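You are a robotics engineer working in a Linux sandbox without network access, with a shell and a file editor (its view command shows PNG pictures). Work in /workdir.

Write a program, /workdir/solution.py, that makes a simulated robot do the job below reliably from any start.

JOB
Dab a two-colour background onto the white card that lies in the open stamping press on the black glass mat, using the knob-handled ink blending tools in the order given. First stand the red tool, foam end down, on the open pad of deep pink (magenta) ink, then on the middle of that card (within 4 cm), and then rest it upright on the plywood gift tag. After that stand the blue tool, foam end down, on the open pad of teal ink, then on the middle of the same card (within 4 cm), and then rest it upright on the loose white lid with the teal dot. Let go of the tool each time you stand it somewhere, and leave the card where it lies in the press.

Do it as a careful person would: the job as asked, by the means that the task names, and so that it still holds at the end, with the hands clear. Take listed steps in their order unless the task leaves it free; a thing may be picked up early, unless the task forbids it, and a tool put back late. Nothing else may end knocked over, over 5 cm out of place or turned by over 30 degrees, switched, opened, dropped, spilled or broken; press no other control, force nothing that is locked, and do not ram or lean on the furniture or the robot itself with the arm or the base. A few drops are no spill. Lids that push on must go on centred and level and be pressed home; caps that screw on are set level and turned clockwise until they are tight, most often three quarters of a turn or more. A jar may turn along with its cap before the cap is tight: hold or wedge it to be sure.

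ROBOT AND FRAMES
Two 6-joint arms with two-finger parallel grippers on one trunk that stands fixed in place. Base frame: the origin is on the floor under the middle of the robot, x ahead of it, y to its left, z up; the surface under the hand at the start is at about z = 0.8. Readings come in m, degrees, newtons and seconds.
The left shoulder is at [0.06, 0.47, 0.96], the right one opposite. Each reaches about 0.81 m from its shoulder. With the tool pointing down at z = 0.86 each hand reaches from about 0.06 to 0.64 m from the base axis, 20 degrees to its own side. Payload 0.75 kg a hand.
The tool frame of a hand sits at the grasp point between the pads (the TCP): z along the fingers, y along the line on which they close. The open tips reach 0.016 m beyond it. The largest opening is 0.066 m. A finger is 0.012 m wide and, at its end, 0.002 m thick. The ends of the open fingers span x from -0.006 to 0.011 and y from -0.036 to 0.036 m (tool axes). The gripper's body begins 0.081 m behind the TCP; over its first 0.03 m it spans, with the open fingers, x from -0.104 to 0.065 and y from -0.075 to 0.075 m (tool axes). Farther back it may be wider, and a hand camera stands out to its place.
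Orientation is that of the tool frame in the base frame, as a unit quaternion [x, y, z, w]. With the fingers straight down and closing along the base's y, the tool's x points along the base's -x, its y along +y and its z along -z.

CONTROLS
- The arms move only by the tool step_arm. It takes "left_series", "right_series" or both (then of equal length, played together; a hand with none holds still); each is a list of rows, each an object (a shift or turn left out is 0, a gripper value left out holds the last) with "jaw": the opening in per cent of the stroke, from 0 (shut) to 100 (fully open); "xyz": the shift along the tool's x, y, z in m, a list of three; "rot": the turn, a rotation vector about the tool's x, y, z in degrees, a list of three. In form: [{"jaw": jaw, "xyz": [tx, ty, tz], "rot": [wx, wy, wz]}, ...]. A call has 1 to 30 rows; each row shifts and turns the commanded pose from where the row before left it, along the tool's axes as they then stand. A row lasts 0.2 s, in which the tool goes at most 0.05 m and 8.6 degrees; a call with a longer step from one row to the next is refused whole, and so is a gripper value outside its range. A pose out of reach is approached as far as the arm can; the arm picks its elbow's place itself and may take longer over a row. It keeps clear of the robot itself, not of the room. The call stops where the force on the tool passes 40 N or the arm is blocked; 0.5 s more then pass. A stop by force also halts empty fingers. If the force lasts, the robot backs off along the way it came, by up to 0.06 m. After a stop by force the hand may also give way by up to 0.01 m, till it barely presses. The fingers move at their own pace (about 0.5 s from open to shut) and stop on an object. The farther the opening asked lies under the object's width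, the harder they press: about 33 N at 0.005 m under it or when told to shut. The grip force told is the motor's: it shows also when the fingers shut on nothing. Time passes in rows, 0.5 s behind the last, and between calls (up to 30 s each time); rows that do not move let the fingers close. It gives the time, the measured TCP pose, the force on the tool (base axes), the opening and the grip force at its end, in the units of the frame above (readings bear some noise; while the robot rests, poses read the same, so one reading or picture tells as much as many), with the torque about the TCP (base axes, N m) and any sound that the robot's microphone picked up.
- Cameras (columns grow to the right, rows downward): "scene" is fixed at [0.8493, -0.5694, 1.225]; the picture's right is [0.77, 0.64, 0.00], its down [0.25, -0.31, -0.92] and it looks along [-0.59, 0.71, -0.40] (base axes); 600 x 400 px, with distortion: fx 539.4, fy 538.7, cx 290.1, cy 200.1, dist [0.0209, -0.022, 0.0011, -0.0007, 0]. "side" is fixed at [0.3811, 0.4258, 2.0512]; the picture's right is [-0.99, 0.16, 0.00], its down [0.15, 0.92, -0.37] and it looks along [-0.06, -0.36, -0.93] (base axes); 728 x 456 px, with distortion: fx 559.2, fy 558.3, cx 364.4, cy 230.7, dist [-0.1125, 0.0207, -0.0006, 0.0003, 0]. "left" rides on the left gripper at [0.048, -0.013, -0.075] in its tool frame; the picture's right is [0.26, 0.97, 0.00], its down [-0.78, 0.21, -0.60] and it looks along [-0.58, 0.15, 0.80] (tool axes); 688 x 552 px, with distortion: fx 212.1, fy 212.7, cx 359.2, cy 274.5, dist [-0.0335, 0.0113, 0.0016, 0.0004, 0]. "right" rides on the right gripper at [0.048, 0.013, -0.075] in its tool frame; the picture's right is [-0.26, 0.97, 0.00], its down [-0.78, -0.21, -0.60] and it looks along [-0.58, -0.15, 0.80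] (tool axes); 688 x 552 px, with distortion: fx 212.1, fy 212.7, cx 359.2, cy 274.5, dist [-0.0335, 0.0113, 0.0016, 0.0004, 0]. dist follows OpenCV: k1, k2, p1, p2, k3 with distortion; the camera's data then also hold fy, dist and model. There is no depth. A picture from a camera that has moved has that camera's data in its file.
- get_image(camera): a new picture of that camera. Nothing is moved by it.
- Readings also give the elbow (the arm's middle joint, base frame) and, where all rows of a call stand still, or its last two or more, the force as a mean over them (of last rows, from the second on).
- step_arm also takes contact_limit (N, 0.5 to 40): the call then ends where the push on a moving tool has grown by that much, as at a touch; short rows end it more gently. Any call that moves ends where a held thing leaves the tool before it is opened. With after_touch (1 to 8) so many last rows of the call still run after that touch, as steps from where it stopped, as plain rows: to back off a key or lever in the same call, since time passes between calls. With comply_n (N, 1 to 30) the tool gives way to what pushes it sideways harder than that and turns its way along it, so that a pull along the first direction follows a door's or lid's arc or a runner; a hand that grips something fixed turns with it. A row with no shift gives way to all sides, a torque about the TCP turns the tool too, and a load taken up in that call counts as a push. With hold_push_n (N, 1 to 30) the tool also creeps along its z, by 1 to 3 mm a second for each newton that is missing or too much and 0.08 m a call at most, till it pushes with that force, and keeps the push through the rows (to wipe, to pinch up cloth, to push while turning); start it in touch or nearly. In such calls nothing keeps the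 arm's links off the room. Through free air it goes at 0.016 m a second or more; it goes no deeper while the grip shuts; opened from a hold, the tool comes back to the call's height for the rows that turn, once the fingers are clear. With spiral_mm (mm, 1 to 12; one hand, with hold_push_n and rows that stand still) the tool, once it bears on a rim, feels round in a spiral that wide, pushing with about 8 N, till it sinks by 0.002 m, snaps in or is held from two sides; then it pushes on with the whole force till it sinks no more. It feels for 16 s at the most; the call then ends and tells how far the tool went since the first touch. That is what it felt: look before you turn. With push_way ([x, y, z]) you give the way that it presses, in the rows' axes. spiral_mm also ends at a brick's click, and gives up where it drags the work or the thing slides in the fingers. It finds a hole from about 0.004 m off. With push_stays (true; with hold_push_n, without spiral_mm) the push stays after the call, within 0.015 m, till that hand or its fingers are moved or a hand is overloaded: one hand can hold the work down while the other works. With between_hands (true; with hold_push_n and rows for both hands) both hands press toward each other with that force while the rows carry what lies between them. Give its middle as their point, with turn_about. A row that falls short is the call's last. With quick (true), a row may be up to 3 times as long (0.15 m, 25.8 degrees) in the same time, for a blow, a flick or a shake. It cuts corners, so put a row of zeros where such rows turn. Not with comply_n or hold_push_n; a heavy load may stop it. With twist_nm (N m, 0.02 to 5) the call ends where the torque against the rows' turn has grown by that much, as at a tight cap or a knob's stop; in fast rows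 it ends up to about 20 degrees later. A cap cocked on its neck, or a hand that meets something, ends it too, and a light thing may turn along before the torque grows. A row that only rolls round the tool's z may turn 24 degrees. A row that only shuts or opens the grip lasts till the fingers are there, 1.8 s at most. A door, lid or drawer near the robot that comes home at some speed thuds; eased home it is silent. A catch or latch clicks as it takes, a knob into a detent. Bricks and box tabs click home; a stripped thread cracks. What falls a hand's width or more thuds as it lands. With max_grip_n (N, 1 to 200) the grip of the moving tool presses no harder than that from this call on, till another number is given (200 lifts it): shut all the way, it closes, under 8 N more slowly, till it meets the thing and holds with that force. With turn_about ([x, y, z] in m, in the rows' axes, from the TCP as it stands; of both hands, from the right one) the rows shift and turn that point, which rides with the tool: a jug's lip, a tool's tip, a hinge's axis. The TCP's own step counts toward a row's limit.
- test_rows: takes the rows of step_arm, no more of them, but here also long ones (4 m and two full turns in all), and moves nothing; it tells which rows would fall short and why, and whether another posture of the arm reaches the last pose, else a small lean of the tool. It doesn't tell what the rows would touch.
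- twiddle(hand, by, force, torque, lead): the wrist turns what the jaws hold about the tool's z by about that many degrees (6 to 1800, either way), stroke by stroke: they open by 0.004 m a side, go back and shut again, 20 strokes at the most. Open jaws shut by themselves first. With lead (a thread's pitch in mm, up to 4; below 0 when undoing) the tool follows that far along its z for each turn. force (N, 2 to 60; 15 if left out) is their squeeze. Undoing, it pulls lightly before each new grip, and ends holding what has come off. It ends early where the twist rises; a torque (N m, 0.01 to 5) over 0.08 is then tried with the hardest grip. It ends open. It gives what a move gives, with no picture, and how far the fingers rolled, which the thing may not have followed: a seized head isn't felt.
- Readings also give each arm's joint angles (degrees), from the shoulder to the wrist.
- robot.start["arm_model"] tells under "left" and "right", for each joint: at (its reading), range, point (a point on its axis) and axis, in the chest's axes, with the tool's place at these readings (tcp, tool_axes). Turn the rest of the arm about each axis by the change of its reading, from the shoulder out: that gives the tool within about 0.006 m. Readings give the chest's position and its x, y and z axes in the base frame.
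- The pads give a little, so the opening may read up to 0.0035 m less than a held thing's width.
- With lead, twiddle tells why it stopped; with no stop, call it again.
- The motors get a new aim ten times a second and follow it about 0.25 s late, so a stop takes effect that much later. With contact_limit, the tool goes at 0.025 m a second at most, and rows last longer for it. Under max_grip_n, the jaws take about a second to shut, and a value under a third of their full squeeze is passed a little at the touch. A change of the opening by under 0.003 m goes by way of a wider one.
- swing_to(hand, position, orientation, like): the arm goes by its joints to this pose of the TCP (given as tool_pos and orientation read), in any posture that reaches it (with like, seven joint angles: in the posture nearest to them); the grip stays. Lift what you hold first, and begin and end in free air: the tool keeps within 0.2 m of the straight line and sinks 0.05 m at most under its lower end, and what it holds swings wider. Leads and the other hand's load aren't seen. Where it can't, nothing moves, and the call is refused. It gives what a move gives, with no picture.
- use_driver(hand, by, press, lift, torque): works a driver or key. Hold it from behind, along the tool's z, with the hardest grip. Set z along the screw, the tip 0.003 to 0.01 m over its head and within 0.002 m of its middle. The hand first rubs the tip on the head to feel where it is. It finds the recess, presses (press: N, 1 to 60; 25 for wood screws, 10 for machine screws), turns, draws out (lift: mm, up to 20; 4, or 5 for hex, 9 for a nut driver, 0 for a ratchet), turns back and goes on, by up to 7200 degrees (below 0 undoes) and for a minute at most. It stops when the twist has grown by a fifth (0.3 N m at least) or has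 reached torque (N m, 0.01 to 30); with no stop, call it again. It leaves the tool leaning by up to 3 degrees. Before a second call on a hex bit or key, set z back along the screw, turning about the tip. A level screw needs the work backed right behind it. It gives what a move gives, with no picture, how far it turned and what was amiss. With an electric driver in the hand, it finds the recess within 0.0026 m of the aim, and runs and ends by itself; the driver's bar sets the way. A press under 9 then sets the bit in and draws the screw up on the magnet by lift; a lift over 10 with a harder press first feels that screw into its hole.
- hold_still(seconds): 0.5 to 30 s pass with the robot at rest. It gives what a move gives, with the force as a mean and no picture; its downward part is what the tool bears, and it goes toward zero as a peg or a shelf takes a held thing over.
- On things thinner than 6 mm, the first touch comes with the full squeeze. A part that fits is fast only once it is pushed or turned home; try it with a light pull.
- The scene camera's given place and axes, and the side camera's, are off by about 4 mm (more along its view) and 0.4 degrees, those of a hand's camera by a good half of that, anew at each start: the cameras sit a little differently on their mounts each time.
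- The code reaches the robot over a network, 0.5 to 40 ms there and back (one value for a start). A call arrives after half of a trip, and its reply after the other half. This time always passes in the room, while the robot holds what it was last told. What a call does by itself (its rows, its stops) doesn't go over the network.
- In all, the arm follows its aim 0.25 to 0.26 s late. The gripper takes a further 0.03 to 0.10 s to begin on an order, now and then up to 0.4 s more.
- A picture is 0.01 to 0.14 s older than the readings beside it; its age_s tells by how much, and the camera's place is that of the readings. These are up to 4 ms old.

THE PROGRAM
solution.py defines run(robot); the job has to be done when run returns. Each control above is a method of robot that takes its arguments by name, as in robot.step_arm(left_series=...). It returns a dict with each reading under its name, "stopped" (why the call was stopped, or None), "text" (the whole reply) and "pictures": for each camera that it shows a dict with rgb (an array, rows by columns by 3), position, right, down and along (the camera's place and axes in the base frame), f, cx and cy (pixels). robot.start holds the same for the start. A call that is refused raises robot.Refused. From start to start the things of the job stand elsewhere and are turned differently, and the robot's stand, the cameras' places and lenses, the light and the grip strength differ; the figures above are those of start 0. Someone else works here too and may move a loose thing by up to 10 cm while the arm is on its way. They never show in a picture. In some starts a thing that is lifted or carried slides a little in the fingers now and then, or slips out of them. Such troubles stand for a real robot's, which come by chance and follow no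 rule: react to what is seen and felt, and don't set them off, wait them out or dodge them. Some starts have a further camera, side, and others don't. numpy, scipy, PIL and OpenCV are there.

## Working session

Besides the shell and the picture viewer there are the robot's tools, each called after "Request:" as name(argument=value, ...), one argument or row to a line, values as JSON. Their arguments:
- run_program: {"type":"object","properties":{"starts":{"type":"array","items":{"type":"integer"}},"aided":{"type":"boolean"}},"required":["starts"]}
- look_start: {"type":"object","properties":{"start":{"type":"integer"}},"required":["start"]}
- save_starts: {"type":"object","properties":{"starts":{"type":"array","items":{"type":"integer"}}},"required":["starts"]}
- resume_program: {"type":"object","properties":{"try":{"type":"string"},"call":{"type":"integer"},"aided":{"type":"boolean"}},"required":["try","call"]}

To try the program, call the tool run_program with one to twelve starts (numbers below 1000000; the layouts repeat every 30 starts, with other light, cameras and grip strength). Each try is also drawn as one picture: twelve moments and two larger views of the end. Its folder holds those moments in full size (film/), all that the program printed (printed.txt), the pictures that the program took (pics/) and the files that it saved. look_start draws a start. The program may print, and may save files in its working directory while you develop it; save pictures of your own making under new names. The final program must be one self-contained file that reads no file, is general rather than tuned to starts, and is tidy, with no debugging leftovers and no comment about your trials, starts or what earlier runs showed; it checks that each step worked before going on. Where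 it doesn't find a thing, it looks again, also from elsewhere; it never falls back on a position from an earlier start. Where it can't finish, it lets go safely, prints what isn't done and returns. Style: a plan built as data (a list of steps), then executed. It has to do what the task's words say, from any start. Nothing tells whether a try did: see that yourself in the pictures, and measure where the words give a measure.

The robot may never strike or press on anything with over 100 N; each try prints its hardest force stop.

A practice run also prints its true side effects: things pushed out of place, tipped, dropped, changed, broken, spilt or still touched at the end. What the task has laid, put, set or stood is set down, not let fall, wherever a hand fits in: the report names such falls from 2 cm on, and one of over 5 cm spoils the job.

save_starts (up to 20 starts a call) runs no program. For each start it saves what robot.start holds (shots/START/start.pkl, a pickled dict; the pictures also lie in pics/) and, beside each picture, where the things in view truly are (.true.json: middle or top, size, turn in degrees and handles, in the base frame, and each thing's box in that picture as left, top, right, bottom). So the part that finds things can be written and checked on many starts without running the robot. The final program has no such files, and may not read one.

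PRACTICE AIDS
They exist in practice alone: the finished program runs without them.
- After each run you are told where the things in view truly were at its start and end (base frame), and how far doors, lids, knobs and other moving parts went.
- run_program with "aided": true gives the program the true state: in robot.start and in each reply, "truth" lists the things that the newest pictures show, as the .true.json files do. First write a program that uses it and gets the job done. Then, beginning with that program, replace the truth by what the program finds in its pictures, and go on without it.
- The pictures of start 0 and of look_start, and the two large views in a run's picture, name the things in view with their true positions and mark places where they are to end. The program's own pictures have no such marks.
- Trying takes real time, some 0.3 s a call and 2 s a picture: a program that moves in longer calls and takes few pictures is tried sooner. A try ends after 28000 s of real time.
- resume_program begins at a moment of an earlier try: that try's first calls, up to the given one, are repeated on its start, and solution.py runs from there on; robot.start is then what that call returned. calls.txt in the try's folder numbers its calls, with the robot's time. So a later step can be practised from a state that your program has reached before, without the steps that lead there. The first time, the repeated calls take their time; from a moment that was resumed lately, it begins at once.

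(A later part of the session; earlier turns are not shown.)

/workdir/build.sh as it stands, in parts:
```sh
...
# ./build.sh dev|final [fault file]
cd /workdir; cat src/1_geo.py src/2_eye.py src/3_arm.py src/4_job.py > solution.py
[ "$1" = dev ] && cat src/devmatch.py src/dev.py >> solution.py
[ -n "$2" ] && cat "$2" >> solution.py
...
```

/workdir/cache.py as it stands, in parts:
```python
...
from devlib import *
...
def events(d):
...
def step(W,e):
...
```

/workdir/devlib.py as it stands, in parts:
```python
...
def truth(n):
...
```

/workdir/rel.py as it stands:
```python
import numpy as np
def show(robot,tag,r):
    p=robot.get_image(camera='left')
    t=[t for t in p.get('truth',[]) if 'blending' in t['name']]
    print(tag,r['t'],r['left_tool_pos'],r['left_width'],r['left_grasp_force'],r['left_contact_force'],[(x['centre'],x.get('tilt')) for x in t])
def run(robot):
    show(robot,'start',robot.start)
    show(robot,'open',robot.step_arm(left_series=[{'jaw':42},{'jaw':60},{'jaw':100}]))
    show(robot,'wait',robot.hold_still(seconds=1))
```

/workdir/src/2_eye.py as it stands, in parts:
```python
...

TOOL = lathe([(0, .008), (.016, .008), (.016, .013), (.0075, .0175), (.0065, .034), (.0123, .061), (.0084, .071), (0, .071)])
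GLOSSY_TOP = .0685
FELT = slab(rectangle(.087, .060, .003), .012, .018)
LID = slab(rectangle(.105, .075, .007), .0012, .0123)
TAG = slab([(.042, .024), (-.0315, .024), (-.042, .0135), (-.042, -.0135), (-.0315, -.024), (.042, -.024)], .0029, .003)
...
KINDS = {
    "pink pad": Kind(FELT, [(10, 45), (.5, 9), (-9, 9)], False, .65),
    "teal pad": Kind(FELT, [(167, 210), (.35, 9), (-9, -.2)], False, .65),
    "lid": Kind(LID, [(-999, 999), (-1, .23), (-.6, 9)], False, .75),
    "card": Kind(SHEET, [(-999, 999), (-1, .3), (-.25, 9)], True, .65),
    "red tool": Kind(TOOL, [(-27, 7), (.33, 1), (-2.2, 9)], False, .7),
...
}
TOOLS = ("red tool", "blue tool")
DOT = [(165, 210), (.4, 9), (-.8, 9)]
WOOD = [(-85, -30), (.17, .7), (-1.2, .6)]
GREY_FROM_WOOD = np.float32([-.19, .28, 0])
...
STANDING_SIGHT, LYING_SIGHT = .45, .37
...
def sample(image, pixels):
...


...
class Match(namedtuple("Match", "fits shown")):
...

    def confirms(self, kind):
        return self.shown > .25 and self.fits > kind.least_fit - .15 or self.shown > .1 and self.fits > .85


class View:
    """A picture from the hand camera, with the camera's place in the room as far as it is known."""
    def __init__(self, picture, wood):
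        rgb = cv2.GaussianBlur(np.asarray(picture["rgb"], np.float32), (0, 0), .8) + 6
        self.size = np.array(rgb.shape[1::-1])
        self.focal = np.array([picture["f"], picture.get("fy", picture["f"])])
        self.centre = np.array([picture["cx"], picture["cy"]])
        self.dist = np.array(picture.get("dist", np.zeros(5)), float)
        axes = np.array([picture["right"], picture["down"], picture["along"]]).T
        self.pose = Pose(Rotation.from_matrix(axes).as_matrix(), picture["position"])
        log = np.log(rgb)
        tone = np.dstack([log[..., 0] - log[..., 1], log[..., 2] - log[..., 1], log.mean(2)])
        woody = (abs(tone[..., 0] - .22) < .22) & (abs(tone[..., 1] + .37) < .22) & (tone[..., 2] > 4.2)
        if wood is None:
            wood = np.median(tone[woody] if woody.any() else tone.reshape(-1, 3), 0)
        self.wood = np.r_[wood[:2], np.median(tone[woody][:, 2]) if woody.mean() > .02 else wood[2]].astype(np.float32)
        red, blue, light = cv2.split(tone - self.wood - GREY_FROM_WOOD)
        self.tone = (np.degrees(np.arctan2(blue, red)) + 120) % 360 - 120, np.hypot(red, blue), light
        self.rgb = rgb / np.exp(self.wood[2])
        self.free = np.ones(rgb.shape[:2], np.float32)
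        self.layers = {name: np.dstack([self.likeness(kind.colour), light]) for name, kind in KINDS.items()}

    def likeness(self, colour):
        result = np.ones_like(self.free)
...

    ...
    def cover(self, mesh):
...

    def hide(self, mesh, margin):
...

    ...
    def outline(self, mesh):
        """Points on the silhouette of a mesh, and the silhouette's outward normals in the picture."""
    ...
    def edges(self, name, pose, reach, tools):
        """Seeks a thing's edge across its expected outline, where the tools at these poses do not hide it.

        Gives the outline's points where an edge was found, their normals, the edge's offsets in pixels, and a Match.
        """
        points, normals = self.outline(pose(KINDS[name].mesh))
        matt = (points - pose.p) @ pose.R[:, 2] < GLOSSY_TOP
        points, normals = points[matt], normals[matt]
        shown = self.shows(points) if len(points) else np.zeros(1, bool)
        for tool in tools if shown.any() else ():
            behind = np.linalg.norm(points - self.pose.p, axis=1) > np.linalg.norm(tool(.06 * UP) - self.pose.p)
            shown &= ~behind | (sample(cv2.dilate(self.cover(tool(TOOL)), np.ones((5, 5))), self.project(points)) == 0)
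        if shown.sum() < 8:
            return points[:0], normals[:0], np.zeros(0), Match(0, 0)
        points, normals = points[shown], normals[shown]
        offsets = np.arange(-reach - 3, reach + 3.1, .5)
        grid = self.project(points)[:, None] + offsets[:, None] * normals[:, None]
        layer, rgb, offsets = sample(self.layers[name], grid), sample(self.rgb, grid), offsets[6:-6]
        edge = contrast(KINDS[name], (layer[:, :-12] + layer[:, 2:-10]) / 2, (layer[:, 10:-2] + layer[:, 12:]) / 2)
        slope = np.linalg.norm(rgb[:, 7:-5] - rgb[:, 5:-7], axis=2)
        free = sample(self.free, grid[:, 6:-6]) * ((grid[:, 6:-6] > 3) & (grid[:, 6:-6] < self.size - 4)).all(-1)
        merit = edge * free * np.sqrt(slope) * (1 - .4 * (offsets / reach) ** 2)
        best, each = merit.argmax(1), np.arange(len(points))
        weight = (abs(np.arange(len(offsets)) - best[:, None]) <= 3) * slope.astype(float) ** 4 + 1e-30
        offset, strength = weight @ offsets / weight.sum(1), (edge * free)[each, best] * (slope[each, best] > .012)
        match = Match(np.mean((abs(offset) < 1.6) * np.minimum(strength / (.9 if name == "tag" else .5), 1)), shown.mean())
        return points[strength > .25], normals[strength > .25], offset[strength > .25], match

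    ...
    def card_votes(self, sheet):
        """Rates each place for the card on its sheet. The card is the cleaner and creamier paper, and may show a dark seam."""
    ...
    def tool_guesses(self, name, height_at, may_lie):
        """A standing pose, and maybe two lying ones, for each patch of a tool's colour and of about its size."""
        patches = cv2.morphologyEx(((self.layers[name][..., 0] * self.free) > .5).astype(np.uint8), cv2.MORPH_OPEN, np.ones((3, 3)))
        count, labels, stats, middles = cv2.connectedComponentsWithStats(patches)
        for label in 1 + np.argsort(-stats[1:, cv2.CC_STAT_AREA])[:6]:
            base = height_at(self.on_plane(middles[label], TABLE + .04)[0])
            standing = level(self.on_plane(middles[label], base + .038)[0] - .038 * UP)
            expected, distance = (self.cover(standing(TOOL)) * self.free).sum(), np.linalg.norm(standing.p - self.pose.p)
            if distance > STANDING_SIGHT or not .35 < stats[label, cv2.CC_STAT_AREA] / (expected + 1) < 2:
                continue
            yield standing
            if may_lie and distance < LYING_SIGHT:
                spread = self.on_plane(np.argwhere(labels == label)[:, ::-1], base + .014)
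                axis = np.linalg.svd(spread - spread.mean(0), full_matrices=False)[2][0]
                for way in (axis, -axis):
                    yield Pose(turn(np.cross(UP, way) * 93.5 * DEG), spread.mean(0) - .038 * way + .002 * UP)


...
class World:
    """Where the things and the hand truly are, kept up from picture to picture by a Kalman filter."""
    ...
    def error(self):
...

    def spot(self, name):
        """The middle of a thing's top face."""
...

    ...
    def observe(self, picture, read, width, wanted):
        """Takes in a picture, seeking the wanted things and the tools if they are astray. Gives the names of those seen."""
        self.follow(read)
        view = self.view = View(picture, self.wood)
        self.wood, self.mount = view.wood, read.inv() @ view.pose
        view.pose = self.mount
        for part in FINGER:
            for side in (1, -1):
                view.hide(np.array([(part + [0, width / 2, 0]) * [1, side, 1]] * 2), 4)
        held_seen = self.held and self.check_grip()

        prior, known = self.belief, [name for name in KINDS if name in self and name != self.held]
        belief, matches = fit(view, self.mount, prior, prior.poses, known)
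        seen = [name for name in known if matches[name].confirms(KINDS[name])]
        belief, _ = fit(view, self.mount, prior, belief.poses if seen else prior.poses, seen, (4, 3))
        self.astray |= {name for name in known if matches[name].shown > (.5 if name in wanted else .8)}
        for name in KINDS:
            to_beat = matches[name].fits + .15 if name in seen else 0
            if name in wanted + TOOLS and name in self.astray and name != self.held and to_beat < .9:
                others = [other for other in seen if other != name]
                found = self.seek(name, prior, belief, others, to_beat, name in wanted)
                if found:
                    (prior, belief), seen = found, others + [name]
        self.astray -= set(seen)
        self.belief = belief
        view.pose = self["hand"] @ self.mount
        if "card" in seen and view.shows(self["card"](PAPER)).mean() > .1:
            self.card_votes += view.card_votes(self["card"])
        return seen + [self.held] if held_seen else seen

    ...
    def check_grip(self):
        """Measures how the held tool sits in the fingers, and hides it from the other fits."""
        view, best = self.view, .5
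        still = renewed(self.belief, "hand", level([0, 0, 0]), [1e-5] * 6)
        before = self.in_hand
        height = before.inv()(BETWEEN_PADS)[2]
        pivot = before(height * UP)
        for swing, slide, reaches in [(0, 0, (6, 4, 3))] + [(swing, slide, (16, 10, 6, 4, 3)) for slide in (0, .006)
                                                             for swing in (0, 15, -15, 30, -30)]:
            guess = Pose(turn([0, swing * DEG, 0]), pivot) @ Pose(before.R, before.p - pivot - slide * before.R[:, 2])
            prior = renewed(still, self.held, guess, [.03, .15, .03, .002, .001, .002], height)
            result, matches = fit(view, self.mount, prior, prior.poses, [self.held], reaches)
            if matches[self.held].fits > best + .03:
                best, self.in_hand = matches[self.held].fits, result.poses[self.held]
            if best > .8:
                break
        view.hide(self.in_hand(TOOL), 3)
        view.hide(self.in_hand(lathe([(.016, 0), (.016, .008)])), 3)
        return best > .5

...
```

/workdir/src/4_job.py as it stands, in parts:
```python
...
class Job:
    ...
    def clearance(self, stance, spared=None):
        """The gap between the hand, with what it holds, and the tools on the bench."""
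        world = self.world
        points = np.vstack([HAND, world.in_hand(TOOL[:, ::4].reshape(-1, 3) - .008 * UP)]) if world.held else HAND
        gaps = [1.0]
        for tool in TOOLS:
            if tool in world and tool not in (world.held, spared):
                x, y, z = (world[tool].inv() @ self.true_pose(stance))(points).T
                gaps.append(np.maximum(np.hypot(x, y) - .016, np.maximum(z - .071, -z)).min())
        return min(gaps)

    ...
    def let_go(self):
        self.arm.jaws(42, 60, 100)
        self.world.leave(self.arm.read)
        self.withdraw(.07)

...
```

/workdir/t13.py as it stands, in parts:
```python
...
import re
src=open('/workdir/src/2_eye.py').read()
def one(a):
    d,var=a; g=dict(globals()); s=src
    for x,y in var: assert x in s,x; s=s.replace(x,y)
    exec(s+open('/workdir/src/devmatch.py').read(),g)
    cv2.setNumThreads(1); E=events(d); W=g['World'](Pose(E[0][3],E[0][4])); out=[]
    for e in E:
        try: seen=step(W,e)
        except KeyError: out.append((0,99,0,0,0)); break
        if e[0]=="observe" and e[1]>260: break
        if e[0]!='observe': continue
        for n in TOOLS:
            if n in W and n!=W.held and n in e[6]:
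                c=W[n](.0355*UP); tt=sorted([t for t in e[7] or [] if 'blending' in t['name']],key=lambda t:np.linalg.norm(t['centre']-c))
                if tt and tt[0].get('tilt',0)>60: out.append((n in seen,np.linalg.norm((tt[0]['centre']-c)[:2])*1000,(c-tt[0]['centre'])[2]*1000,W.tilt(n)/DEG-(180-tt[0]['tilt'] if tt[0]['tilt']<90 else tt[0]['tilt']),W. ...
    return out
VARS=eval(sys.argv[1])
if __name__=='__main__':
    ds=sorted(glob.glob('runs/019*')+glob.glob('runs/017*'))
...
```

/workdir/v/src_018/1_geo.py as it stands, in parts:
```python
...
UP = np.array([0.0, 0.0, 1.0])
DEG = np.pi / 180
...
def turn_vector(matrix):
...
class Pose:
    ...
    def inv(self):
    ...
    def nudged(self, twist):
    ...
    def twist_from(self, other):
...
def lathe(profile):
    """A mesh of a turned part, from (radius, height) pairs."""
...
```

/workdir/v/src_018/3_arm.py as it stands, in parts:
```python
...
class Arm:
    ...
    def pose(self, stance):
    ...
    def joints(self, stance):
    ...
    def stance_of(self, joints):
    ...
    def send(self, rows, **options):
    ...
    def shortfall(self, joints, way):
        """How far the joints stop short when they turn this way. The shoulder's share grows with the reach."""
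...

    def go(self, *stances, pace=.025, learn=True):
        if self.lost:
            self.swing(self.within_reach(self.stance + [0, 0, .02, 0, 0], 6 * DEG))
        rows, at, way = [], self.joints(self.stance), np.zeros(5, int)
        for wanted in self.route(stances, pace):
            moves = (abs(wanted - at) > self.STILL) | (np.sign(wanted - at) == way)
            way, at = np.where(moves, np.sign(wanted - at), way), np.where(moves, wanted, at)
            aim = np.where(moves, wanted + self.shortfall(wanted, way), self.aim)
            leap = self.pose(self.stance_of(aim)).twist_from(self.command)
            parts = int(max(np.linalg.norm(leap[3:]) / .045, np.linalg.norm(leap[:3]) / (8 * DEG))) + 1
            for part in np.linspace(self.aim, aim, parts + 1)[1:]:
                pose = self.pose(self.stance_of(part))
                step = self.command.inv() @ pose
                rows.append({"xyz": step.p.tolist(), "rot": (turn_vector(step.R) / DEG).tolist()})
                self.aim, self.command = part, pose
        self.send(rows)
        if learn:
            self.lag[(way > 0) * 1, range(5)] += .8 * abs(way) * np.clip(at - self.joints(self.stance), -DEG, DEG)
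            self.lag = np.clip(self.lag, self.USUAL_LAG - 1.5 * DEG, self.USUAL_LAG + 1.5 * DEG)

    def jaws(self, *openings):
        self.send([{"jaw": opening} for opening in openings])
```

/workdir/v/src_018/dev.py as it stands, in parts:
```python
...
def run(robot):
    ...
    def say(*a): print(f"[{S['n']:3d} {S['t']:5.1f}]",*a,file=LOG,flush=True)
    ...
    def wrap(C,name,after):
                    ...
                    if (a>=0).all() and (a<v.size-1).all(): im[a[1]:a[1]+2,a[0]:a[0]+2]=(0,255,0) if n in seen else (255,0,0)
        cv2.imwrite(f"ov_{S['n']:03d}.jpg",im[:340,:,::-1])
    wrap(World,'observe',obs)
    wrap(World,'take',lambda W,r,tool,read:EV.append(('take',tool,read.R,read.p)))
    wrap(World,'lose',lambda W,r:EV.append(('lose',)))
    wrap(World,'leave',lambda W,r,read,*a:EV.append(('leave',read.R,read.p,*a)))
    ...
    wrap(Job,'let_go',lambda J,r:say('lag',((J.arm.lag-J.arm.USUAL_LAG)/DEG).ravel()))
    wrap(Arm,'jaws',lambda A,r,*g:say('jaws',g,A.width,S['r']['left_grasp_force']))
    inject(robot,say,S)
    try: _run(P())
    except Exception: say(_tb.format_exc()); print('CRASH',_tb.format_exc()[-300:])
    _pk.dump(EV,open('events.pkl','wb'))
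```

```bash
cd /workdir
python3 - <<'E'
p='src/3_arm.py'; s=open(p).read()
old=s[s.index("            aim = np.where(moves, wanted + self.shortfall"):s.index("        self.send(rows)\n        if learn")]
new='''            rows += self.rows_to(np.where(moves, wanted + self.shortfall(wanted, way), self.aim))
'''
s=s.replace(old,new)
s=s.replace('''    def go(self, *stances''','''    def rows_to(self, aim):
        """The rows that take the joints' aim from the last one to this."""
        leap = self.pose(self.stance_of(aim)).twist_from(self.command)
        parts = int(max(np.linalg.norm(leap[3:]) / .045, np.linalg.norm(leap[:3]) / (8 * DEG))) + 1
        poses = [self.command] + [self.pose(self.stance_of(part)) for part in np.linspace(self.aim, aim, parts + 1)[1:]]
        self.aim, self.command = aim, poses[-1]
        steps = [before.inv() @ after for before, after in zip(poses, poses[1:])]
        return [{"xyz": step.p.tolist(), "rot": (turn_vector(step.R) / DEG).tolist()} for step in steps]

    def go(self, *stances''')
s=s.replace('''    def jaws(self''','''    def relax(self):
        """Aims each joint at where it rests, so that the arm does not spring when the fingers let go."""
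        at, way = self.joints(self.stance), np.ones(5, int)
        self.send(self.rows_to(at + (self.shortfall(at, way) + self.shortfall(at, -way)) / 2))

    def jaws(self''')
open(p,'w').write(s)
p='src/4_job.py'; s=open(p).read()
s=s.replace('''        self.arm.jaws(42, 60, 100)
''','''        self.arm.relax()
        self.arm.jaws(42, 60, 100)
''')
open(p,'w').write(s)
p='src/dev.py'; s=open(p).read()
s=s.replace('''    wrap(Arm,'jaws',lambda A,r,*g:say('jaws',g,A.width,S['r']['left_grasp_force']))
''','''    for n in ('jaws','relax'):
        def f(A,*g,o=getattr(Arm,n),n=n):
            b=A.read.p; o(A,*g); say(n,g,A.width,S['r']['left_grasp_force'],'jump',(A.read.p-b)*1000,'F',S['r']['left_contact_force'])
        setattr(Arm,n,f)
''')
open(p,'w').write(s)
E
./build.sh dev
python3 t12.py runs/020_start31266 48 "red tool" 2>/dev/null; cp v/b.png v/b48.png; python3 t12.py runs/020_start31266 59 "red tool" 2>/dev/null
cat > t14.py <<'E'
from cache import *
d=sys.argv[1]; T=truth(int(d.split('start')[1]))
E=events(d); W=World(Pose(E[0][3],E[0][4]))
for e in E:
    seen=step(W,e)
    if e[0]=='observe' and e[1]<int(sys.argv[2]): print(e[1],W.error[:3]/DEG,W.error[3:]*1000,' '.join(f"{n[:4]}{'*' if n in seen else ':'}{(W[n].p-T[n])[:2]*1000}" for n in KINDS if n in W and n not in TOOLS))
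E
python3 t14.py runs/020_start2933 60
```

```text
1048 solution.py
cam [560.3 222.5 962.5]
[]
cam [583.7 244.9 952.7]
[666.3  -4.2 800. ] [  0.   0. 100.] -> [671.  -25.2 805. ] [ -0.   -0.1 100. ] Match(fits=np.float32(0.17307693), shown=np.float64(0.9285714285714286))
[708.8 -91.  816. ] [-52.   85.2  -6.1] -> [703.7 -77.  818. ] [-41.   91.1  -3. ] Match(fits=np.float32(0.25531915), shown=np.float64(1.0))
[669.2 -26.1 816. ] [ 52.  -85.2  -6.1] -> [667.2 -22.3 818.3] [ 48.4 -87.5   0. ] Match(fits=np.float32(0.2037037), shown=np.float64(1.0))
[676.2 201.9 809.8] [  0.   0. 100.] -> [650.5 208.5 811.4] [  0.1   0.1 100. ] Match(fits=np.float32(0.18903203), shown=np.float64(0.7647058823529411))
[667.  171.7 825.8] [83.2 55.1 -6.1] -> [668.6 168.9 823.7] [82.6 56.1 -5.3] Match(fits=np.float32(0.69925094), shown=np.float64(1.0))
[730.3 213.6 825.8] [-83.2 -55.1  -6.1] -> [728.2 205.9 825.4] [-89.1 -45.3  -4.2] Match(fits=np.float32(0.44722492), shown=np.float64(1.0))
[913.7 496.3 800. ] [  0.   0. 100.] -> [944.6 500.8 806.4] [ -0.   0. 100.] Match(fits=np.float32(0.35487977), shown=np.float64(1.0))
[]
4 [-2.5  1.2  0.2] [0.2 1.6 2.2] pink*[-0.4 -1.1] teal*[-3.2  5.7]
6 [-3.7  2.1 -0.5] [0.6 2.3 0.2] pink*[-2.1 -2.7] teal*[-3.8  5.3] lid*[-11.4   6.7] card*[  1.8 -16.3] tag*[-16.4   1.4]
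8 [-3.   2.1  1.9] [2.4 2.5 3.6] pink*[-2.1 -1.3] teal*[-3.7  3.1] lid*[-7.5  2.8] card*[ 2.5 -9. ] tag:[-10.5   0.1]
10 [-2.9  1.9  2.5] [2.1 2.2 2.7] pink*[-1.7 -0.3] teal*[-2.8  3.1] lid*[-6.1  2.2] card*[ 3.7 -7.2] tag:[-8.4 -0.1]
12 [-2.8  2.   2.4] [2.2 1.8 2.4] pink:[-1.6 -0.1] teal*[-2.8  3. ] lid*[-5.4  2. ] card*[ 4.4 -5.7] tag:[-7.3 -0.1]
15 [-3.4  0.7  8.2] [-2.9 -0.3  1.5] pink*[ 6.7 11. ] teal*[ 6.7 -8.1] lid*[16.3 -6.8] card*[ 9.5 19.6] tag*[23.4 -1.5]
17 [-3.4  1.3  6.7] [0.1 2.  2.9] pink:[ 5.3 10.1] teal*[ 5.2 -8. ] lid*[12.4 -6.8] card*[ 7.3 15.1] tag*[17.3 -3. ]
19 [-3.3  1.6  6.5] [-0.8  1.8  2.9] pink*[-25.9  21. ] teal*[ 5.4 -7.5] lid*[12.1 -7.3] card*[ 7.5 14.1] tag*[16.5 -3.2]
21 [-3.3  1.6  6.3] [-1.1  2.4  3.1] pink*[-25.9  21. ] teal*[ 5.3 -7.4] lid*[11.4 -7.4] card*[ 7.2 12.7] tag*[15.4 -3.4]
23 [-3.4  1.7  6.2] [1.2 1.2 2.3] pink*[-27.5  20.6] teal*[ 3.7 -6. ] lid*[ 9.6 -6.3] card*[ 7.  11.2] tag*[13.9 -3.4]
27 [-3.2  1.9  6.4] [1.8 1.3 2.3] pink*[-27.8  20.7] teal*[ 3.4 -6.1] lid*[ 9.4 -6.3] card*[ 7.2 11.1] tag:[13.7 -3.4]
30 [-3.4  1.8  5.9] [-0.6  1.6  3. ] pink*[-27.8  21.6] teal*[ 3.  -5.2] lid*[ 9.5 -6. ] card*[ 6.6 12.8] tag*[13.  -3.3]
32 [-3.4  1.9  6.1] [0.2 2.4 3.4] pink*[-27.9  21.4] teal*[ 3.  -5.8] lid*[ 9.7 -6.8] card*[ 7.4 13.5] tag*[13.6 -3.9]
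34 [-3.2  1.8  6.3] [1.6 3.2 3.5] pink*[-28.3  21.2] teal*[ 2.6 -6.1] lid*[ 8.5 -7.2] card*[ 8.5 12.3] tag*[12.9 -4.2]
36 [-3.1  1.9  6.2] [2.3 3.6 3.9] pink*[-28.7  21.1] teal*[ 2.1 -6.2] lid*[ 7.5 -7.2] card*[ 9.6 11.3] tag*[11.5 -4. ]
39 [-3.3  1.8  6. ] [2.3 2.8 3.1] pink*[-29.   20.7] teal*[ 2.3 -5.7] lid*[ 7.6 -6.2] card*[ 8.7 10.6] tag*[11.8 -3.7]
41 [-3.4  1.1  5. ] [5.9 7.9 3.3] pink:[-30.6  19. ] teal:[ 0.  -6.3] lid:[ 3.9 -7. ] card*[7.5 5.5] tag:[ 7.1 -5.4]
43 [-3.2  1.   4.6] [6.3 7.5 3.1] pink:[-30.9  18.9] teal:[-0.4 -6.1] lid:[ 3.2 -6.9] card*[7.3 4.7] tag:[ 6.1 -5.5]
47 [-3.3  1.1  4.6] [6.1 7.6 3. ] pink:[-30.9  18.8] teal:[-0.5 -6.1] lid:[ 3.1 -6.9] card*[7.3 4.5] tag:[ 6.  -5.5]
50 [-3.7  0.8  4.8] [6.1 7.1 2.2] pink:[-30.9  19.1] teal:[-0.4 -5.9] lid:[ 3.3 -6.7] card*[7.2 5.1] tag:[ 6.4 -5.2]
52 [-3.7  1.   5.2] [ 7.7 12.8  3.5] pink:[-31.5  17.8] teal:[-1.  -7.2] lid:[ 2.6 -8. ] card*[6.5 3.4] tag:[ 5.5 -6.5]
54 [-3.8  1.2  5. ] [ 8.7 13.5  3.3] pink:[-31.9  17.7] teal:[-1.6 -7. ] lid:[ 1.6 -7.9] card*[6.  2.7] tag:[ 4.4 -6.6]
56 [-3.9  1.4  4.9] [ 9.1 13.6  3.4] pink:[-32.1  17.6] teal:[-1.9 -6.9] lid:[ 1.2 -7.8] card*[5.7 2.4] tag:[ 3.8 -6.6]
59 [-3.9  1.1  4.6] [ 9.6 13.2  3. ] pink:[-32.2  17.6] teal:[-2.  -6.9] lid:[ 1.1 -7.8] card*[5.4 2.3] tag:[ 3.7 -6.7]
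```

```bash
cd /workdir && cat > t15.py <<'E'
import glob,re,sys,numpy as np,collections
np.set_printoptions(precision=2,suppress=True,linewidth=200)
R=collections.defaultdict(list)
for f in sum([glob.glob(f'runs/{a}*/trace.txt') for a in sys.argv[1:]],[]):
    if 'start31266' in f: continue
    ph=None
    for l in open(f):
        m=re.search(r'== (hover|pick_up|let_go|survey|confirm) ?(\w*)',l)
        if m:
            ph=m[1]; k=0
            if ph in('hover','pick_up'): who=m[2]
        if ' look ' in l:
            M={a.strip():(b,float(c),float(d)) for a,b,c,d in re.findall(r'(pink|teal|lid|card|red |blue|tag)([*:])([\d.]+)/([\d.]+)',l)}
            if ph in('hover','pick_up','let_go'):
                R[(ph,who,min(k,3))].append(M.get(who,('',0,0))[1:]); k+=1
            for n,(b,c,d) in M.items():
                if d>.25 and b=='*': R[('any',n,0)].append((c,d))
for k in sorted(R):
    a=np.array(R[k]); print(k,len(a),'fits',np.percentile(a[:,0],[0,2,10,50]),'shown',np.percentile(a[:,1],[0,10,50]))
E
python3 t15.py 016 018 020; cat mkfault.py; cat src/devmatch.py
```

```text
('any', 'blue', 0) 449 fits [0.61 0.81 0.88 0.96] shown [0.3 0.9 1. ]
('any', 'card', 0) 1199 fits [0.57 0.67 0.75 0.9 ] shown [0.3 0.3 0.5]
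('any', 'lid', 0) 788 fits [0.63 0.8  0.93 1.  ] shown [0.3 0.3 0.6]
('any', 'pink', 0) 869 fits [0.51 0.71 0.82 0.97] shown [0.3 0.5 0.9]
('any', 'red', 0) 719 fits [0.58 0.69 0.78 0.93] shown [0.3 0.6 1. ]
('any', 'tag', 0) 684 fits [0.7  0.74 0.8  0.97] shown [0.3 0.4 0.9]
('any', 'teal', 0) 483 fits [0.56 0.76 0.86 0.98] shown [0.3 0.4 0.9]
('hover', 'card', 0) 58 fits [0.58 0.69 0.76 0.88] shown [0.5 0.5 0.7]
('hover', 'card', 1) 58 fits [0.63 0.67 0.76 0.91] shown [0.2 0.2 0.4]
('hover', 'card', 2) 58 fits [0.68 0.71 0.75 0.92] shown [0.1 0.2 0.3]
('hover', 'card', 3) 2 fits [0.85 0.85 0.85 0.87] shown [0.5 0.5 0.5]
('hover', 'lid', 0) 29 fits [0.85 0.86 0.93 1.  ] shown [0.8 0.8 0.8]
('hover', 'lid', 1) 29 fits [1. 1. 1. 1.] shown [0.5 0.5 0.6]
('hover', 'lid', 2) 29 fits [1. 1. 1. 1.] shown [0.5 0.6 0.7]
('hover', 'pink', 0) 29 fits [0.43 0.63 0.86 0.99] shown [0.8 0.8 0.8]
('hover', 'pink', 1) 29 fits [0.86 0.89 0.95 0.98] shown [0.7 0.7 0.8]
('hover', 'pink', 2) 29 fits [0.83 0.84 0.86 0.99] shown [0.7 0.8 0.8]
('hover', 'pink', 3) 2 fits [0.86 0.86 0.87 0.92] shown [0.7  0.72 0.8 ]
('hover', 'tag', 0) 29 fits [0.92 0.95 0.98 1.  ] shown [0.7 0.8 1. ]
('hover', 'tag', 1) 29 fits [0.92 0.94 0.97 1.  ] shown [0.3 0.3 0.7]
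('hover', 'tag', 2) 29 fits [0.87 0.89 0.92 0.98] shown [0.4 0.5 0.8]
('hover', 'teal', 0) 29 fits [0.78 0.82 0.88 0.99] shown [0.8 0.8 0.8]
('hover', 'teal', 1) 29 fits [0.92 0.93 0.97 0.98] shown [0.7 0.7 0.8]
('hover', 'teal', 2) 29 fits [0.87 0.88 0.93 0.99] shown [0.8 0.8 0.8]
('let_go', 'card', 0) 58 fits [0.68 0.72 0.81 0.89] shown [0.6 0.6 0.7]
('let_go', 'lid', 0) 29 fits [0.89 0.91 0.93 0.94] shown [0.7 0.8 0.9]
('let_go', 'pink', 0) 29 fits [0.74 0.74 0.78 0.87] shown [0.8 0.9 1. ]
('let_go', 'tag', 0) 29 fits [0.78 0.79 0.81 0.91] shown [0.8 0.8 1. ]
('let_go', 'teal', 0) 29 fits [0.75 0.75 0.85 0.89] shown [0.9 0.9 1. ]
('pick_up', 'blue', 0) 87 fits [0.86 0.9  0.93 0.96] shown [1. 1. 1.]
('pick_up', 'blue', 1) 87 fits [0.87 0.91 0.93 0.96] shown [1. 1. 1.]
('pick_up', 'blue', 2) 87 fits [0.83 0.88 0.91 0.96] shown [1. 1. 1.]
('pick_up', 'blue', 3) 90 fits [0. 0. 0. 0.] shown [0. 0. 0.]
('pick_up', 'red', 0) 87 fits [0.68 0.78 0.83 0.96] shown [1. 1. 1.]
('pick_up', 'red', 1) 87 fits [0.83 0.87 0.91 0.96] shown [1. 1. 1.]
('pick_up', 'red', 2) 87 fits [0.83 0.86 0.91 0.98] shown [1. 1. 1.]
('pick_up', 'red', 3) 89 fits [0. 0. 0. 0.] shown [0. 0. 0.]
# python mkfault.py "{start: [(leg, kind, *args), ...]}" -> src/fault.py ; kinds: drop(frac,dpitch,dspin) shift(name,dx,dy) ; stop(leg)
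import sys,pickle
F=eval(sys.argv[1]); M={}
for n,f in F.items():
    st=pickle.load(open(f'shots/{n}/start.pkl','rb')); M[tuple(st['left_tool_pos'])+tuple(st['right_tool_pos'])]=f
open('src/fault.py','w').write('''
FAULTS=%r
def inject(robot,say,S):
    key=np.r_[robot.start['left_tool_pos'],robot.start['right_tool_pos']]
    todo=list(FAULTS[min(FAULTS,key=lambda k:np.linalg.norm(key-k))]); legs=[s.things for s in PLAN[1:7]]
    hov,pick,stand=Job.hover,Job.pick_up,Job.stand
    def due(kind,test):
        for f in todo:
            if f[1]==kind and test(legs[f[0]]): todo.remove(f); say('FAULT',f); return f
    def hover(J,place):
        f=due('drop',lambda l:l==(J.world.held,place))
        if f:
            a=J.arm.stance; b=J.placing(J.world.spot(place)+.04*UP); g=a+(b-a)*f[2]; g[2]=.905; J.travel(g)
            if f[3] or f[4]: J.arm.go(g+[0,0,0,f[3]*DEG,f[4]*DEG])
            J.arm.jaws(70,70,70,70); J.arm.go(J.arm.stance+[0,0,.03,0,0]); J.arm.jaws(0); J.arm.lost=True; raise Setback('injected slip')
        f=due('place',lambda l:l==(J.world.held,place))
        if f: J.world.belief.poses[place]=J.world[place].nudged(np.array([0,0,.3,f[2],f[3],0]))
        return hov(J,place)
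    def pick_up(J,tool,place):
        f=due('tool',lambda l:l==(tool,place))
        if f: J.world.belief.poses[tool]=J.world[tool].nudged(np.array([0,0,0,f[2],f[3],0]))
        return pick(J,tool,place)
    def stand2(J,tool,place):
        if due('stop',lambda l:l==(tool,place)): raise SystemError('test over')
        return stand(J,tool,place)
    Job.hover,Job.pick_up,Job.stand=hover,pick_up,stand2
'''%M)

_fit=fit; _LAST={}
def fit(view,mount,prior,poses,names,*a):
    r=_fit(view,mount,prior,poses,names,*a); _LAST.setdefault('calls',[]).append(r); return r
_obs,_seek,_grip=World.observe,World.seek,World.check_grip
def _check(W):
    _LAST['calls']=[]; r=_grip(W); W.grip_match=max(m[W.held].fits for _,m in _LAST['calls']); _LAST['calls']=[]; return r
def _sk(W,name,*a):
    r=_seek(W,name,*a)
    if r: W.found[name]=[m for b,m in _LAST['calls'] if b is r[1]][0][name]
    return r
def _observe(W,*a):
    _LAST['calls']=[]; W.found={}; r=_obs(W,*a); W.matches={**_LAST['calls'][0][1],**W.found}; return r
World.observe,World.seek,World.check_grip=_observe,_sk,_check
```

```bash
cd /workdir && cat > t17.py <<'E'
# likeness pictures: run call name ...
from cache import *
ims=[]
for a in sys.argv[1:]:
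    d,N,name=a.split(':'); N=int(N); name+=' tool'
    E=events('runs/'+d); o=[e for e in E if e[0]=='observe']; wood=View(dict(o[0][2],rgb=cv2.imread(o[0][-1])[...,::-1].copy()),None).wood
    e=[e for e in o if e[1]==N][0]; rgb=cv2.imread(e[-1])[...,::-1].copy(); v=View(dict(e[2],rgb=rgb),wood); c=np.s_[20:240,230:450]
    h,s,l=v.tone; print(a,wood,v.wood)
    row=np.hstack([rgb[c],*[np.dstack([np.clip(x[c],0,255)]*3).astype(np.uint8) for x in (v.layers[name][...,0]*255,(h+60)*2 if 'red' in name else (h-90)*2,s*200)]])
    ims.append(cv2.resize(row,None,fx=1.5,fy=1.5))
cv2.imwrite('v/a.png',np.vstack(ims)[...,::-1])
E
python3 t17.py 020_start31266:48:red 020_start31266:59:red 019_start3:134:red 019_start7:191:blue
```

```text
020_start31266:48:red [ 0.2 -0.3  4.7] [ 0.2 -0.3  4.9]
020_start31266:59:red [ 0.2 -0.3  4.7] [ 0.2 -0.3  4.7]
019_start3:134:red [ 0.2 -0.3  4.8] [ 0.2 -0.3  4.9]
019_start7:191:blue [ 0.2 -0.3  5. ] [ 0.2 -0.3  4.8]
```

View /workdir/v/a.png

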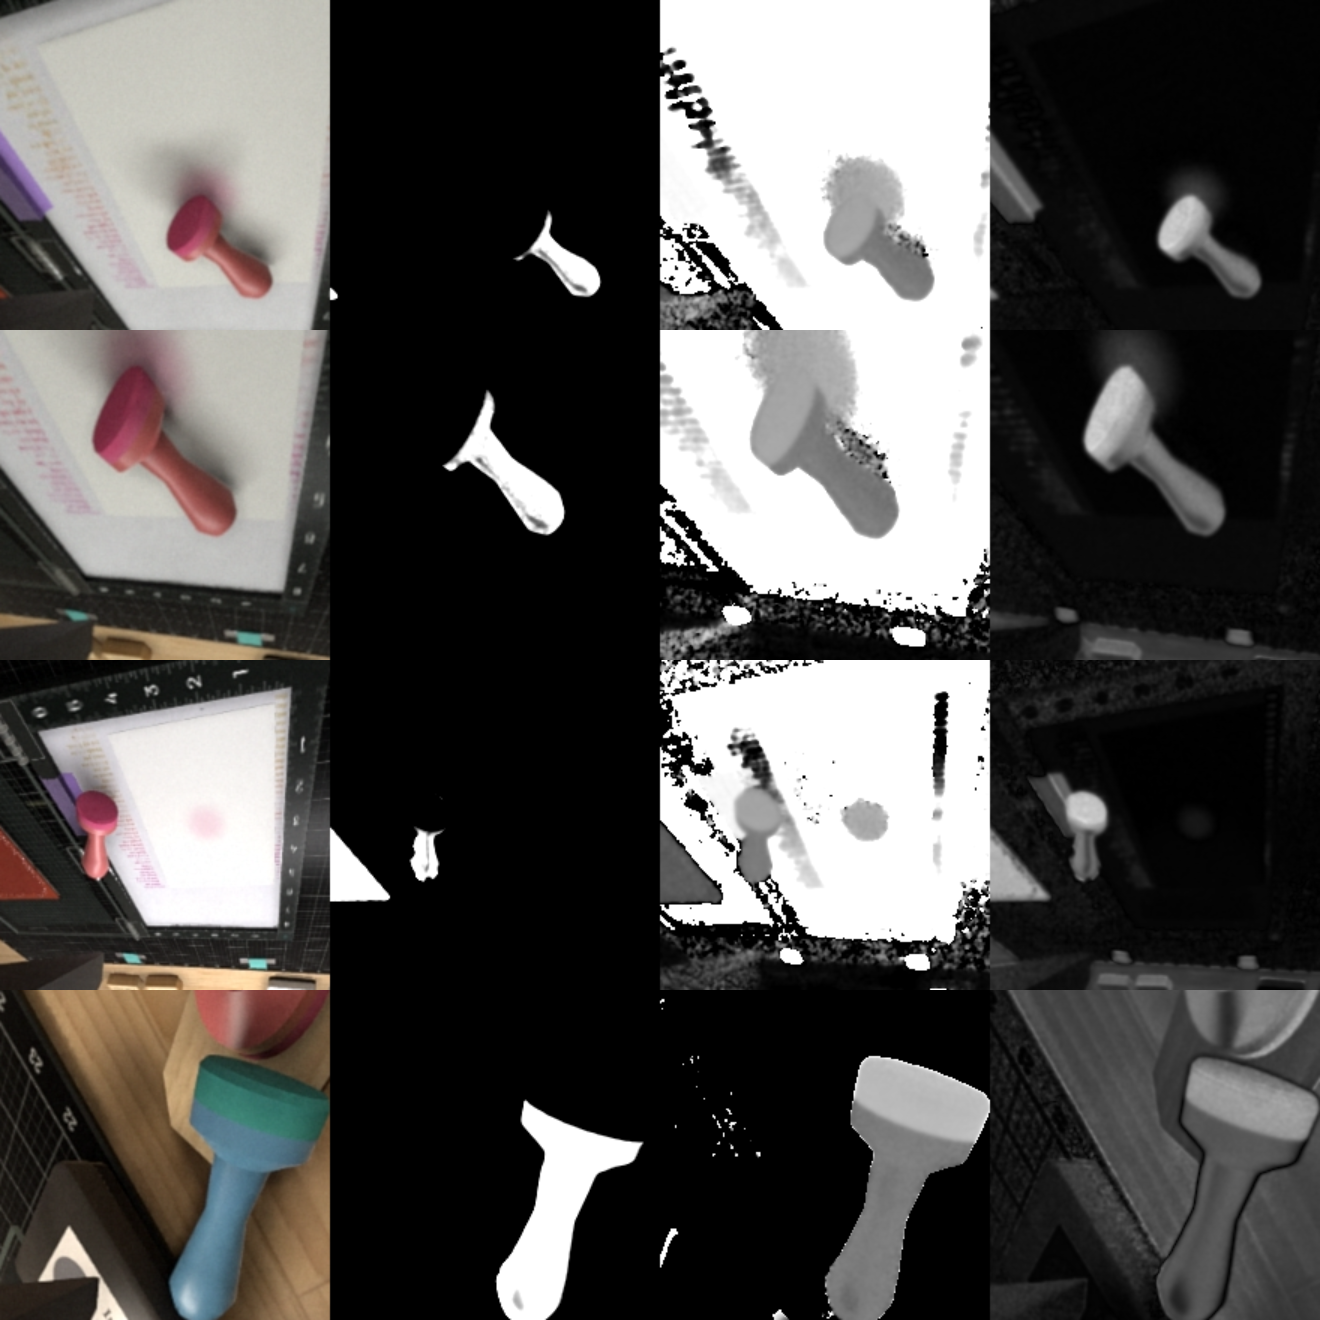

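```bash
cd /workdir && cat > t16.py <<'E'
# displaced-belief experiment: python t16.py "[variants]" runs...
from cache import *
from multiprocessing import Pool
src=open('/workdir/src/2_eye.py').read()
def one(a):
    d,var=a; g=dict(globals()); s=src
    for x,y in var: assert x in s,x; s=s.replace(x,y)
    exec(s+open('/workdir/src/devmatch.py').read(),g)
    cv2.setNumThreads(1); E=events(d); W=g['World'](Pose(E[0][3],E[0][4])); out=[]; rng=np.random.default_rng(int(d.split('start')[1])); last=None; snaps=[]; ref={}; miss=0
    for i,e in enumerate(E):
        if e[0]=='observe':
            w=e[6]
            if len(w)==1 and w[0] and w!=last and w[0] in W and e[1]>8 and e[1]<118:
                V=copy.copy(W); V.astray=set(W.astray); V.card_votes=W.card_votes.copy(); snaps.append((i,w[0],V))
            last=w
        seen=step(W,e)
        if e[0]=='observe':
            ref[i]={n:W['hand'].inv()(W.spot(n)) for n in KINDS if n in W}
            miss+=len(e[6])==1 and e[6][0]!='' and e[6][0] not in seen
    for i,name,S in snaps:
        for k in range(2):
            V=copy.copy(S); V.astray=set(S.astray); V.card_votes=S.card_votes.copy(); r=rng.uniform(.008,.06); a=rng.uniform(0,7)
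            V.belief=V.belief._replace(poses={**V.belief.poses,name:V[name].nudged(np.array([0,0,0,r*np.cos(a),r*np.sin(a),0]))})
            res=[]
            for j in (i,i+1):
                seen=step(V,E[j]); res+=[name in seen,1000*np.linalg.norm(V['hand'].inv()(V.spot(name))-ref[j][name]),V.matches[name].fits]
            out.append((name,d[5:],E[i][1],r*1000,*res))
    return out,miss
if __name__=='__main__':
    ds=sorted(d for d in sum([glob.glob(f'runs/{a}*') for a in sys.argv[2:]],[]) if not d.endswith(('31266','2933')))
    for var in eval(sys.argv[1]):
        P=Pool(2).map(one,[(d,var) for d in ds]); R=sum([p[0] for p in P],[]); print(var,'misses undisturbed',sum(p[1] for p in P))
        for n in KINDS:
            A=np.array([r[3:] for r in R if r[0]==n],float)
            print(f"  {n:10s} n {len(A)} first: seen {A[:,1].mean():.2f} wrong {((A[:,2]>6)*A[:,1]).sum():.0f}; second: seen {A[:,4].mean():.2f} wrong {((A[:,5]>6)*A[:,4]).sum():.0f}",[tuple(np.round(a[[0,2,3,5,6]],2).round(1).tolist()) for a in A if a[1] and a[2]>6][:4])
E
time python3 t16.py "[[]]" 020
python3 - <<'E'
import glob,re,collections
C=collections.Counter(); N=0
for f in sum([glob.glob(f'/workdir/runs/{a}*/trace.txt') for a in ('016','018','020')],[]):
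    if '31266' in f or '2933' in f: continue
    for l in open(f):
        if ' look ' in l:
            N+=1
            for a,b,c,d in re.findall(r'(pink|teal|lid|card|red |blue|tag)([*:])([\d.]+)/([\d.]+)',l):
                if float(d)>.35 and float(c)<.35: C[a]+=1
print(N,C)
E
```

```text
[] misses undisturbed 10
  pink pad   n 20 first: seen 1.00 wrong 0; second: seen 1.00 wrong 0 []
  teal pad   n 20 first: seen 0.95 wrong 0; second: seen 1.00 wrong 0 []
  lid        n 16 first: seen 0.38 wrong 0; second: seen 0.69 wrong 0 []
  card       n 40 first: seen 0.82 wrong 17; second: seen 0.85 wrong 17 [(28.2, 36.1, 0.6, 36.1, 0.4), (31.9, 10.5, 0.7, 12.4, 1.0), (39.7, 20.9, 0.6, 24.2, 1.0), (29.1, 17.4, 0.6, 21.5, 0.7)]
  red tool   n 50 first: seen 1.00 wrong 1; second: seen 1.00 wrong 0 [(8.7, 8.0, 0.8, 2.0, 1.0)]
  blue tool  n 60 first: seen 1.00 wrong 0; second: seen 1.00 wrong 0 []
  tag        n 20 first: seen 0.85 wrong 2; second: seen 0.75 wrong 0 [(46.6, 54.4, 0.7, 52.2, 0.5), (46.5, 58.3, 0.8, 55.1, 0.3)]
1506 Counter({'red ': 14, 'tag': 8})
real	2m40.416s
user	4m23.704s
sys	0m8.833s
```

```bash
cd /workdir && grep -c "def relax" src/3_arm.py && grep -n "relax" src/4_job.py && grep -n "FOAM\|foam" src/*.py; ls runs | tail -3
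```

```text
1
243:        self.arm.relax()
020_start920265
020_start95
021_start31266
```

```bash
cd /workdir && python3 - <<'E'
p='src/2_eye.py'; s=open(p).read()
def rep(a,b):
    global s
    assert s.count(a)==1,a; s=s.replace(a,b)
rep('''TOOL = lathe([(0, .008), (.016, .008), (.016, .013), (.0075, .0175), (.0065, .034), (.0123, .061), (.0084, .071), (0, .071)])
''','''HANDLE = [(.016, .013), (.0075, .0175), (.0065, .034), (.0123, .061), (.0084, .071), (0, .071)]
TOOL = lathe([(0, .008), (.016, .008), *HANDLE])
WITH_FOAM = lathe([(0, 0), (.016, 0), *HANDLE])
''')
rep('''TOOLS = ("red tool", "blue tool")
''','''TOOLS = ("red tool", "blue tool")
FOAMS = {"red tool": [(-27, 45), (.55, 9), (-9, 9)], "blue tool": [(115, 210), (.4, 9), (-9, 9)]}
''')
rep('''        points, normals = self.outline(pose(KINDS[name].mesh))
''','''        mesh, layer = KINDS[name].mesh, self.layers[name]
        if name in TOOLS and pose.inv()(self.pose.p)[2] < FOAM_IN_FRONT:
            mesh, layer = WITH_FOAM, self.with_foam[name]
        points, normals = self.outline(pose(mesh))
''')
rep('''sample(self.layers[name], grid), sample(self.rgb, grid)''','''sample(layer, grid), sample(self.rgb, grid)''')
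rep('''light]) for name, kind in KINDS.items()}
''','''light]) for name, kind in KINDS.items()}
        self.with_foam = {name: np.maximum(self.layers[name], np.dstack([self.likeness(FOAMS[name]), light])) for name in TOOLS}
''')
rep('''GLOSSY_TOP = .0685
''','''GLOSSY_TOP = .0685
FOAM_IN_FRONT = .03
''')
rep('''            if distance > STANDING_SIGHT or not .35 < stats[label, cv2.CC_STAT_AREA] / (expected + 1) < 2:
                continue
            yield standing
            if may_lie and distance < LYING_SIGHT:
''','''            size = stats[label, cv2.CC_STAT_AREA] / (expected + 1)
            if distance < STANDING_SIGHT and .35 < size < 2:
                yield standing
            if may_lie and distance < LYING_SIGHT and .15 < size < 2:
''')
rep('''        view.hide(self.in_hand(lathe([(.016, 0), (.016, .008)])), 3)
''','')
rep('''        view.hide(self.in_hand(TOOL), 3)
''','''        view.hide(self.in_hand(WITH_FOAM), 3)
''')
rep('''cv2.dilate(self.cover(tool(TOOL)), np.ones((5, 5)))''','''cv2.dilate(self.cover(tool(WITH_FOAM)), np.ones((5, 5)))''')
rep('''    def confirms(self, kind):
        return self.shown > .25 and self.fits > kind.least_fit - .15 or self.shown > .1 and self.fits > .85
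''','''    def confirms(self, kind, in_doubt):
        return self.shown > .25 and self.fits > kind.least_fit - (0 if in_doubt else .15) or self.shown > .1 and self.fits > .85

    def refutes(self, wanted):
        return self.shown > (.5 if wanted else .8) or self.shown > .4 and self.fits < .35
''')
rep('''matches[name].confirms(KINDS[name])]''','''matches[name].confirms(KINDS[name], name in self.astray)]''')
rep('''if matches[name].shown > (.5 if name in wanted else .8)}''','''if matches[name].refutes(name in wanted)}''')
open(p,'w').write(s)
p='src/4_job.py'; s=open(p).read()
rep('''TOOL[:, ::4].reshape(-1, 3) - .008 * UP''','''WITH_FOAM[:, ::4].reshape(-1, 3)''')
open(p,'w').write(s)
E
./build.sh dev
for a in "020_start31266 48" "020_start31266 59" "019_start3 134"; do python3 t12.py runs/$a "red tool" 2>/dev/null; done; python3 t13.py "[[],[('@ pose.R[:, 2] < GLOSSY_TOP','@ pose.R[:, 2] < GLOSSY_TOP + (mesh is WITH_FOAM)')]]"
```

```text
1058 solution.py
cam [560.3 222.5 962.5]
[673.3 179.6 825.7] [87.  49.  -6.1] -> [675.8 172.  821. ] [82.5 56.4 -4.1] Match(fits=np.float32(0.99071455), shown=np.float64(1.0))
[739.5 216.9 825.7] [-87.  -49.   -6.1] -> [732.9 208.5 825.2] [-88.1 -46.6  -8.6] Match(fits=np.float32(0.4248768), shown=np.float64(1.0))
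[]
[]
[('ink blending tool', [0.665, 0.088, 0.827], 87), ('ink blending tool', [0.328, 0.229, 0.835], 0)]
[] 
  n 61 seen 0.97 xy [ 5.6  9.5 99. ] z [-4.  -2.3  2.6] tilt [-3.8 -3.1 -1.9  1.   2. ] fit 0.88
[('@ pose.R[:, 2] < GLOSSY_TOP', '@ pose.R[:, 2] < GLOSSY_TOP + (mesh is WITH_FOAM)')] 
  n 64 seen 0.98 xy [ 5.5  8.5 99. ] z [-4.5 -3.1  2.8] tilt [-4.6 -4.2 -1.3  0.6  2.2] fit 0.89
```

```bash
cd /workdir && time python3 t16.py "[[],[('and to_beat < .9','and to_beat < .98'),('and shown > .65','and shown > (.45 if name in self and name not in TOOLS else .65)')]]" 020
```

```text
[] misses undisturbed 10
  pink pad   n 20 first: seen 1.00 wrong 0; second: seen 1.00 wrong 0 []
  teal pad   n 20 first: seen 0.95 wrong 0; second: seen 1.00 wrong 0 []
  lid        n 16 first: seen 0.38 wrong 0; second: seen 0.69 wrong 0 []
  card       n 40 first: seen 0.80 wrong 16; second: seen 0.78 wrong 15 [(28.2, 36.1, 0.6, 36.1, 0.4), (31.9, 10.5, 0.7, 12.4, 1.0), (39.7, 20.9, 0.6, 24.2, 1.0), (29.1, 19.2, 0.6, 23.4, 0.7)]
  red tool   n 50 first: seen 1.00 wrong 1; second: seen 1.00 wrong 0 [(8.7, 8.0, 0.8, 2.0, 1.0)]
  blue tool  n 60 first: seen 1.00 wrong 0; second: seen 1.00 wrong 0 []
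  tag        n 20 first: seen 0.85 wrong 2; second: seen 0.75 wrong 0 [(46.6, 54.4, 0.7, 52.2, 0.5), (46.5, 58.3, 0.8, 55.1, 0.3)]
[('and to_beat < .9', 'and to_beat < .98'), ('and shown > .65', 'and shown > (.45 if name in self and name not in TOOLS else .65)')] misses undisturbed 10
  pink pad   n 20 first: seen 1.00 wrong 0; second: seen 1.00 wrong 0 []
  teal pad   n 20 first: seen 0.95 wrong 0; second: seen 1.00 wrong 0 []
  lid        n 16 first: seen 0.38 wrong 0; second: seen 1.00 wrong 0 []
  card       n 40 first: seen 0.97 wrong 19; second: seen 0.97 wrong 16 [(28.2, 8.1, 0.9, 7.8, 0.9), (17.7, 8.1, 0.9, 7.7, 0.9), (31.9, 10.5, 0.7, 12.4, 1.0), (36.9, 16.5, 0.9, 16.8, 1.0)]
  red tool   n 50 first: seen 1.00 wrong 0; second: seen 1.00 wrong 0 []
  blue tool  n 60 first: seen 1.00 wrong 0; second: seen 1.00 wrong 0 []
  tag        n 20 first: seen 0.85 wrong 2; second: seen 0.75 wrong 0 [(46.6, 54.4, 0.7, 52.2, 0.5), (46.5, 58.3, 0.8, 55.2, 0.2)]
real	5m46.298s
user	9m23.564s
sys	0m16.271s
```

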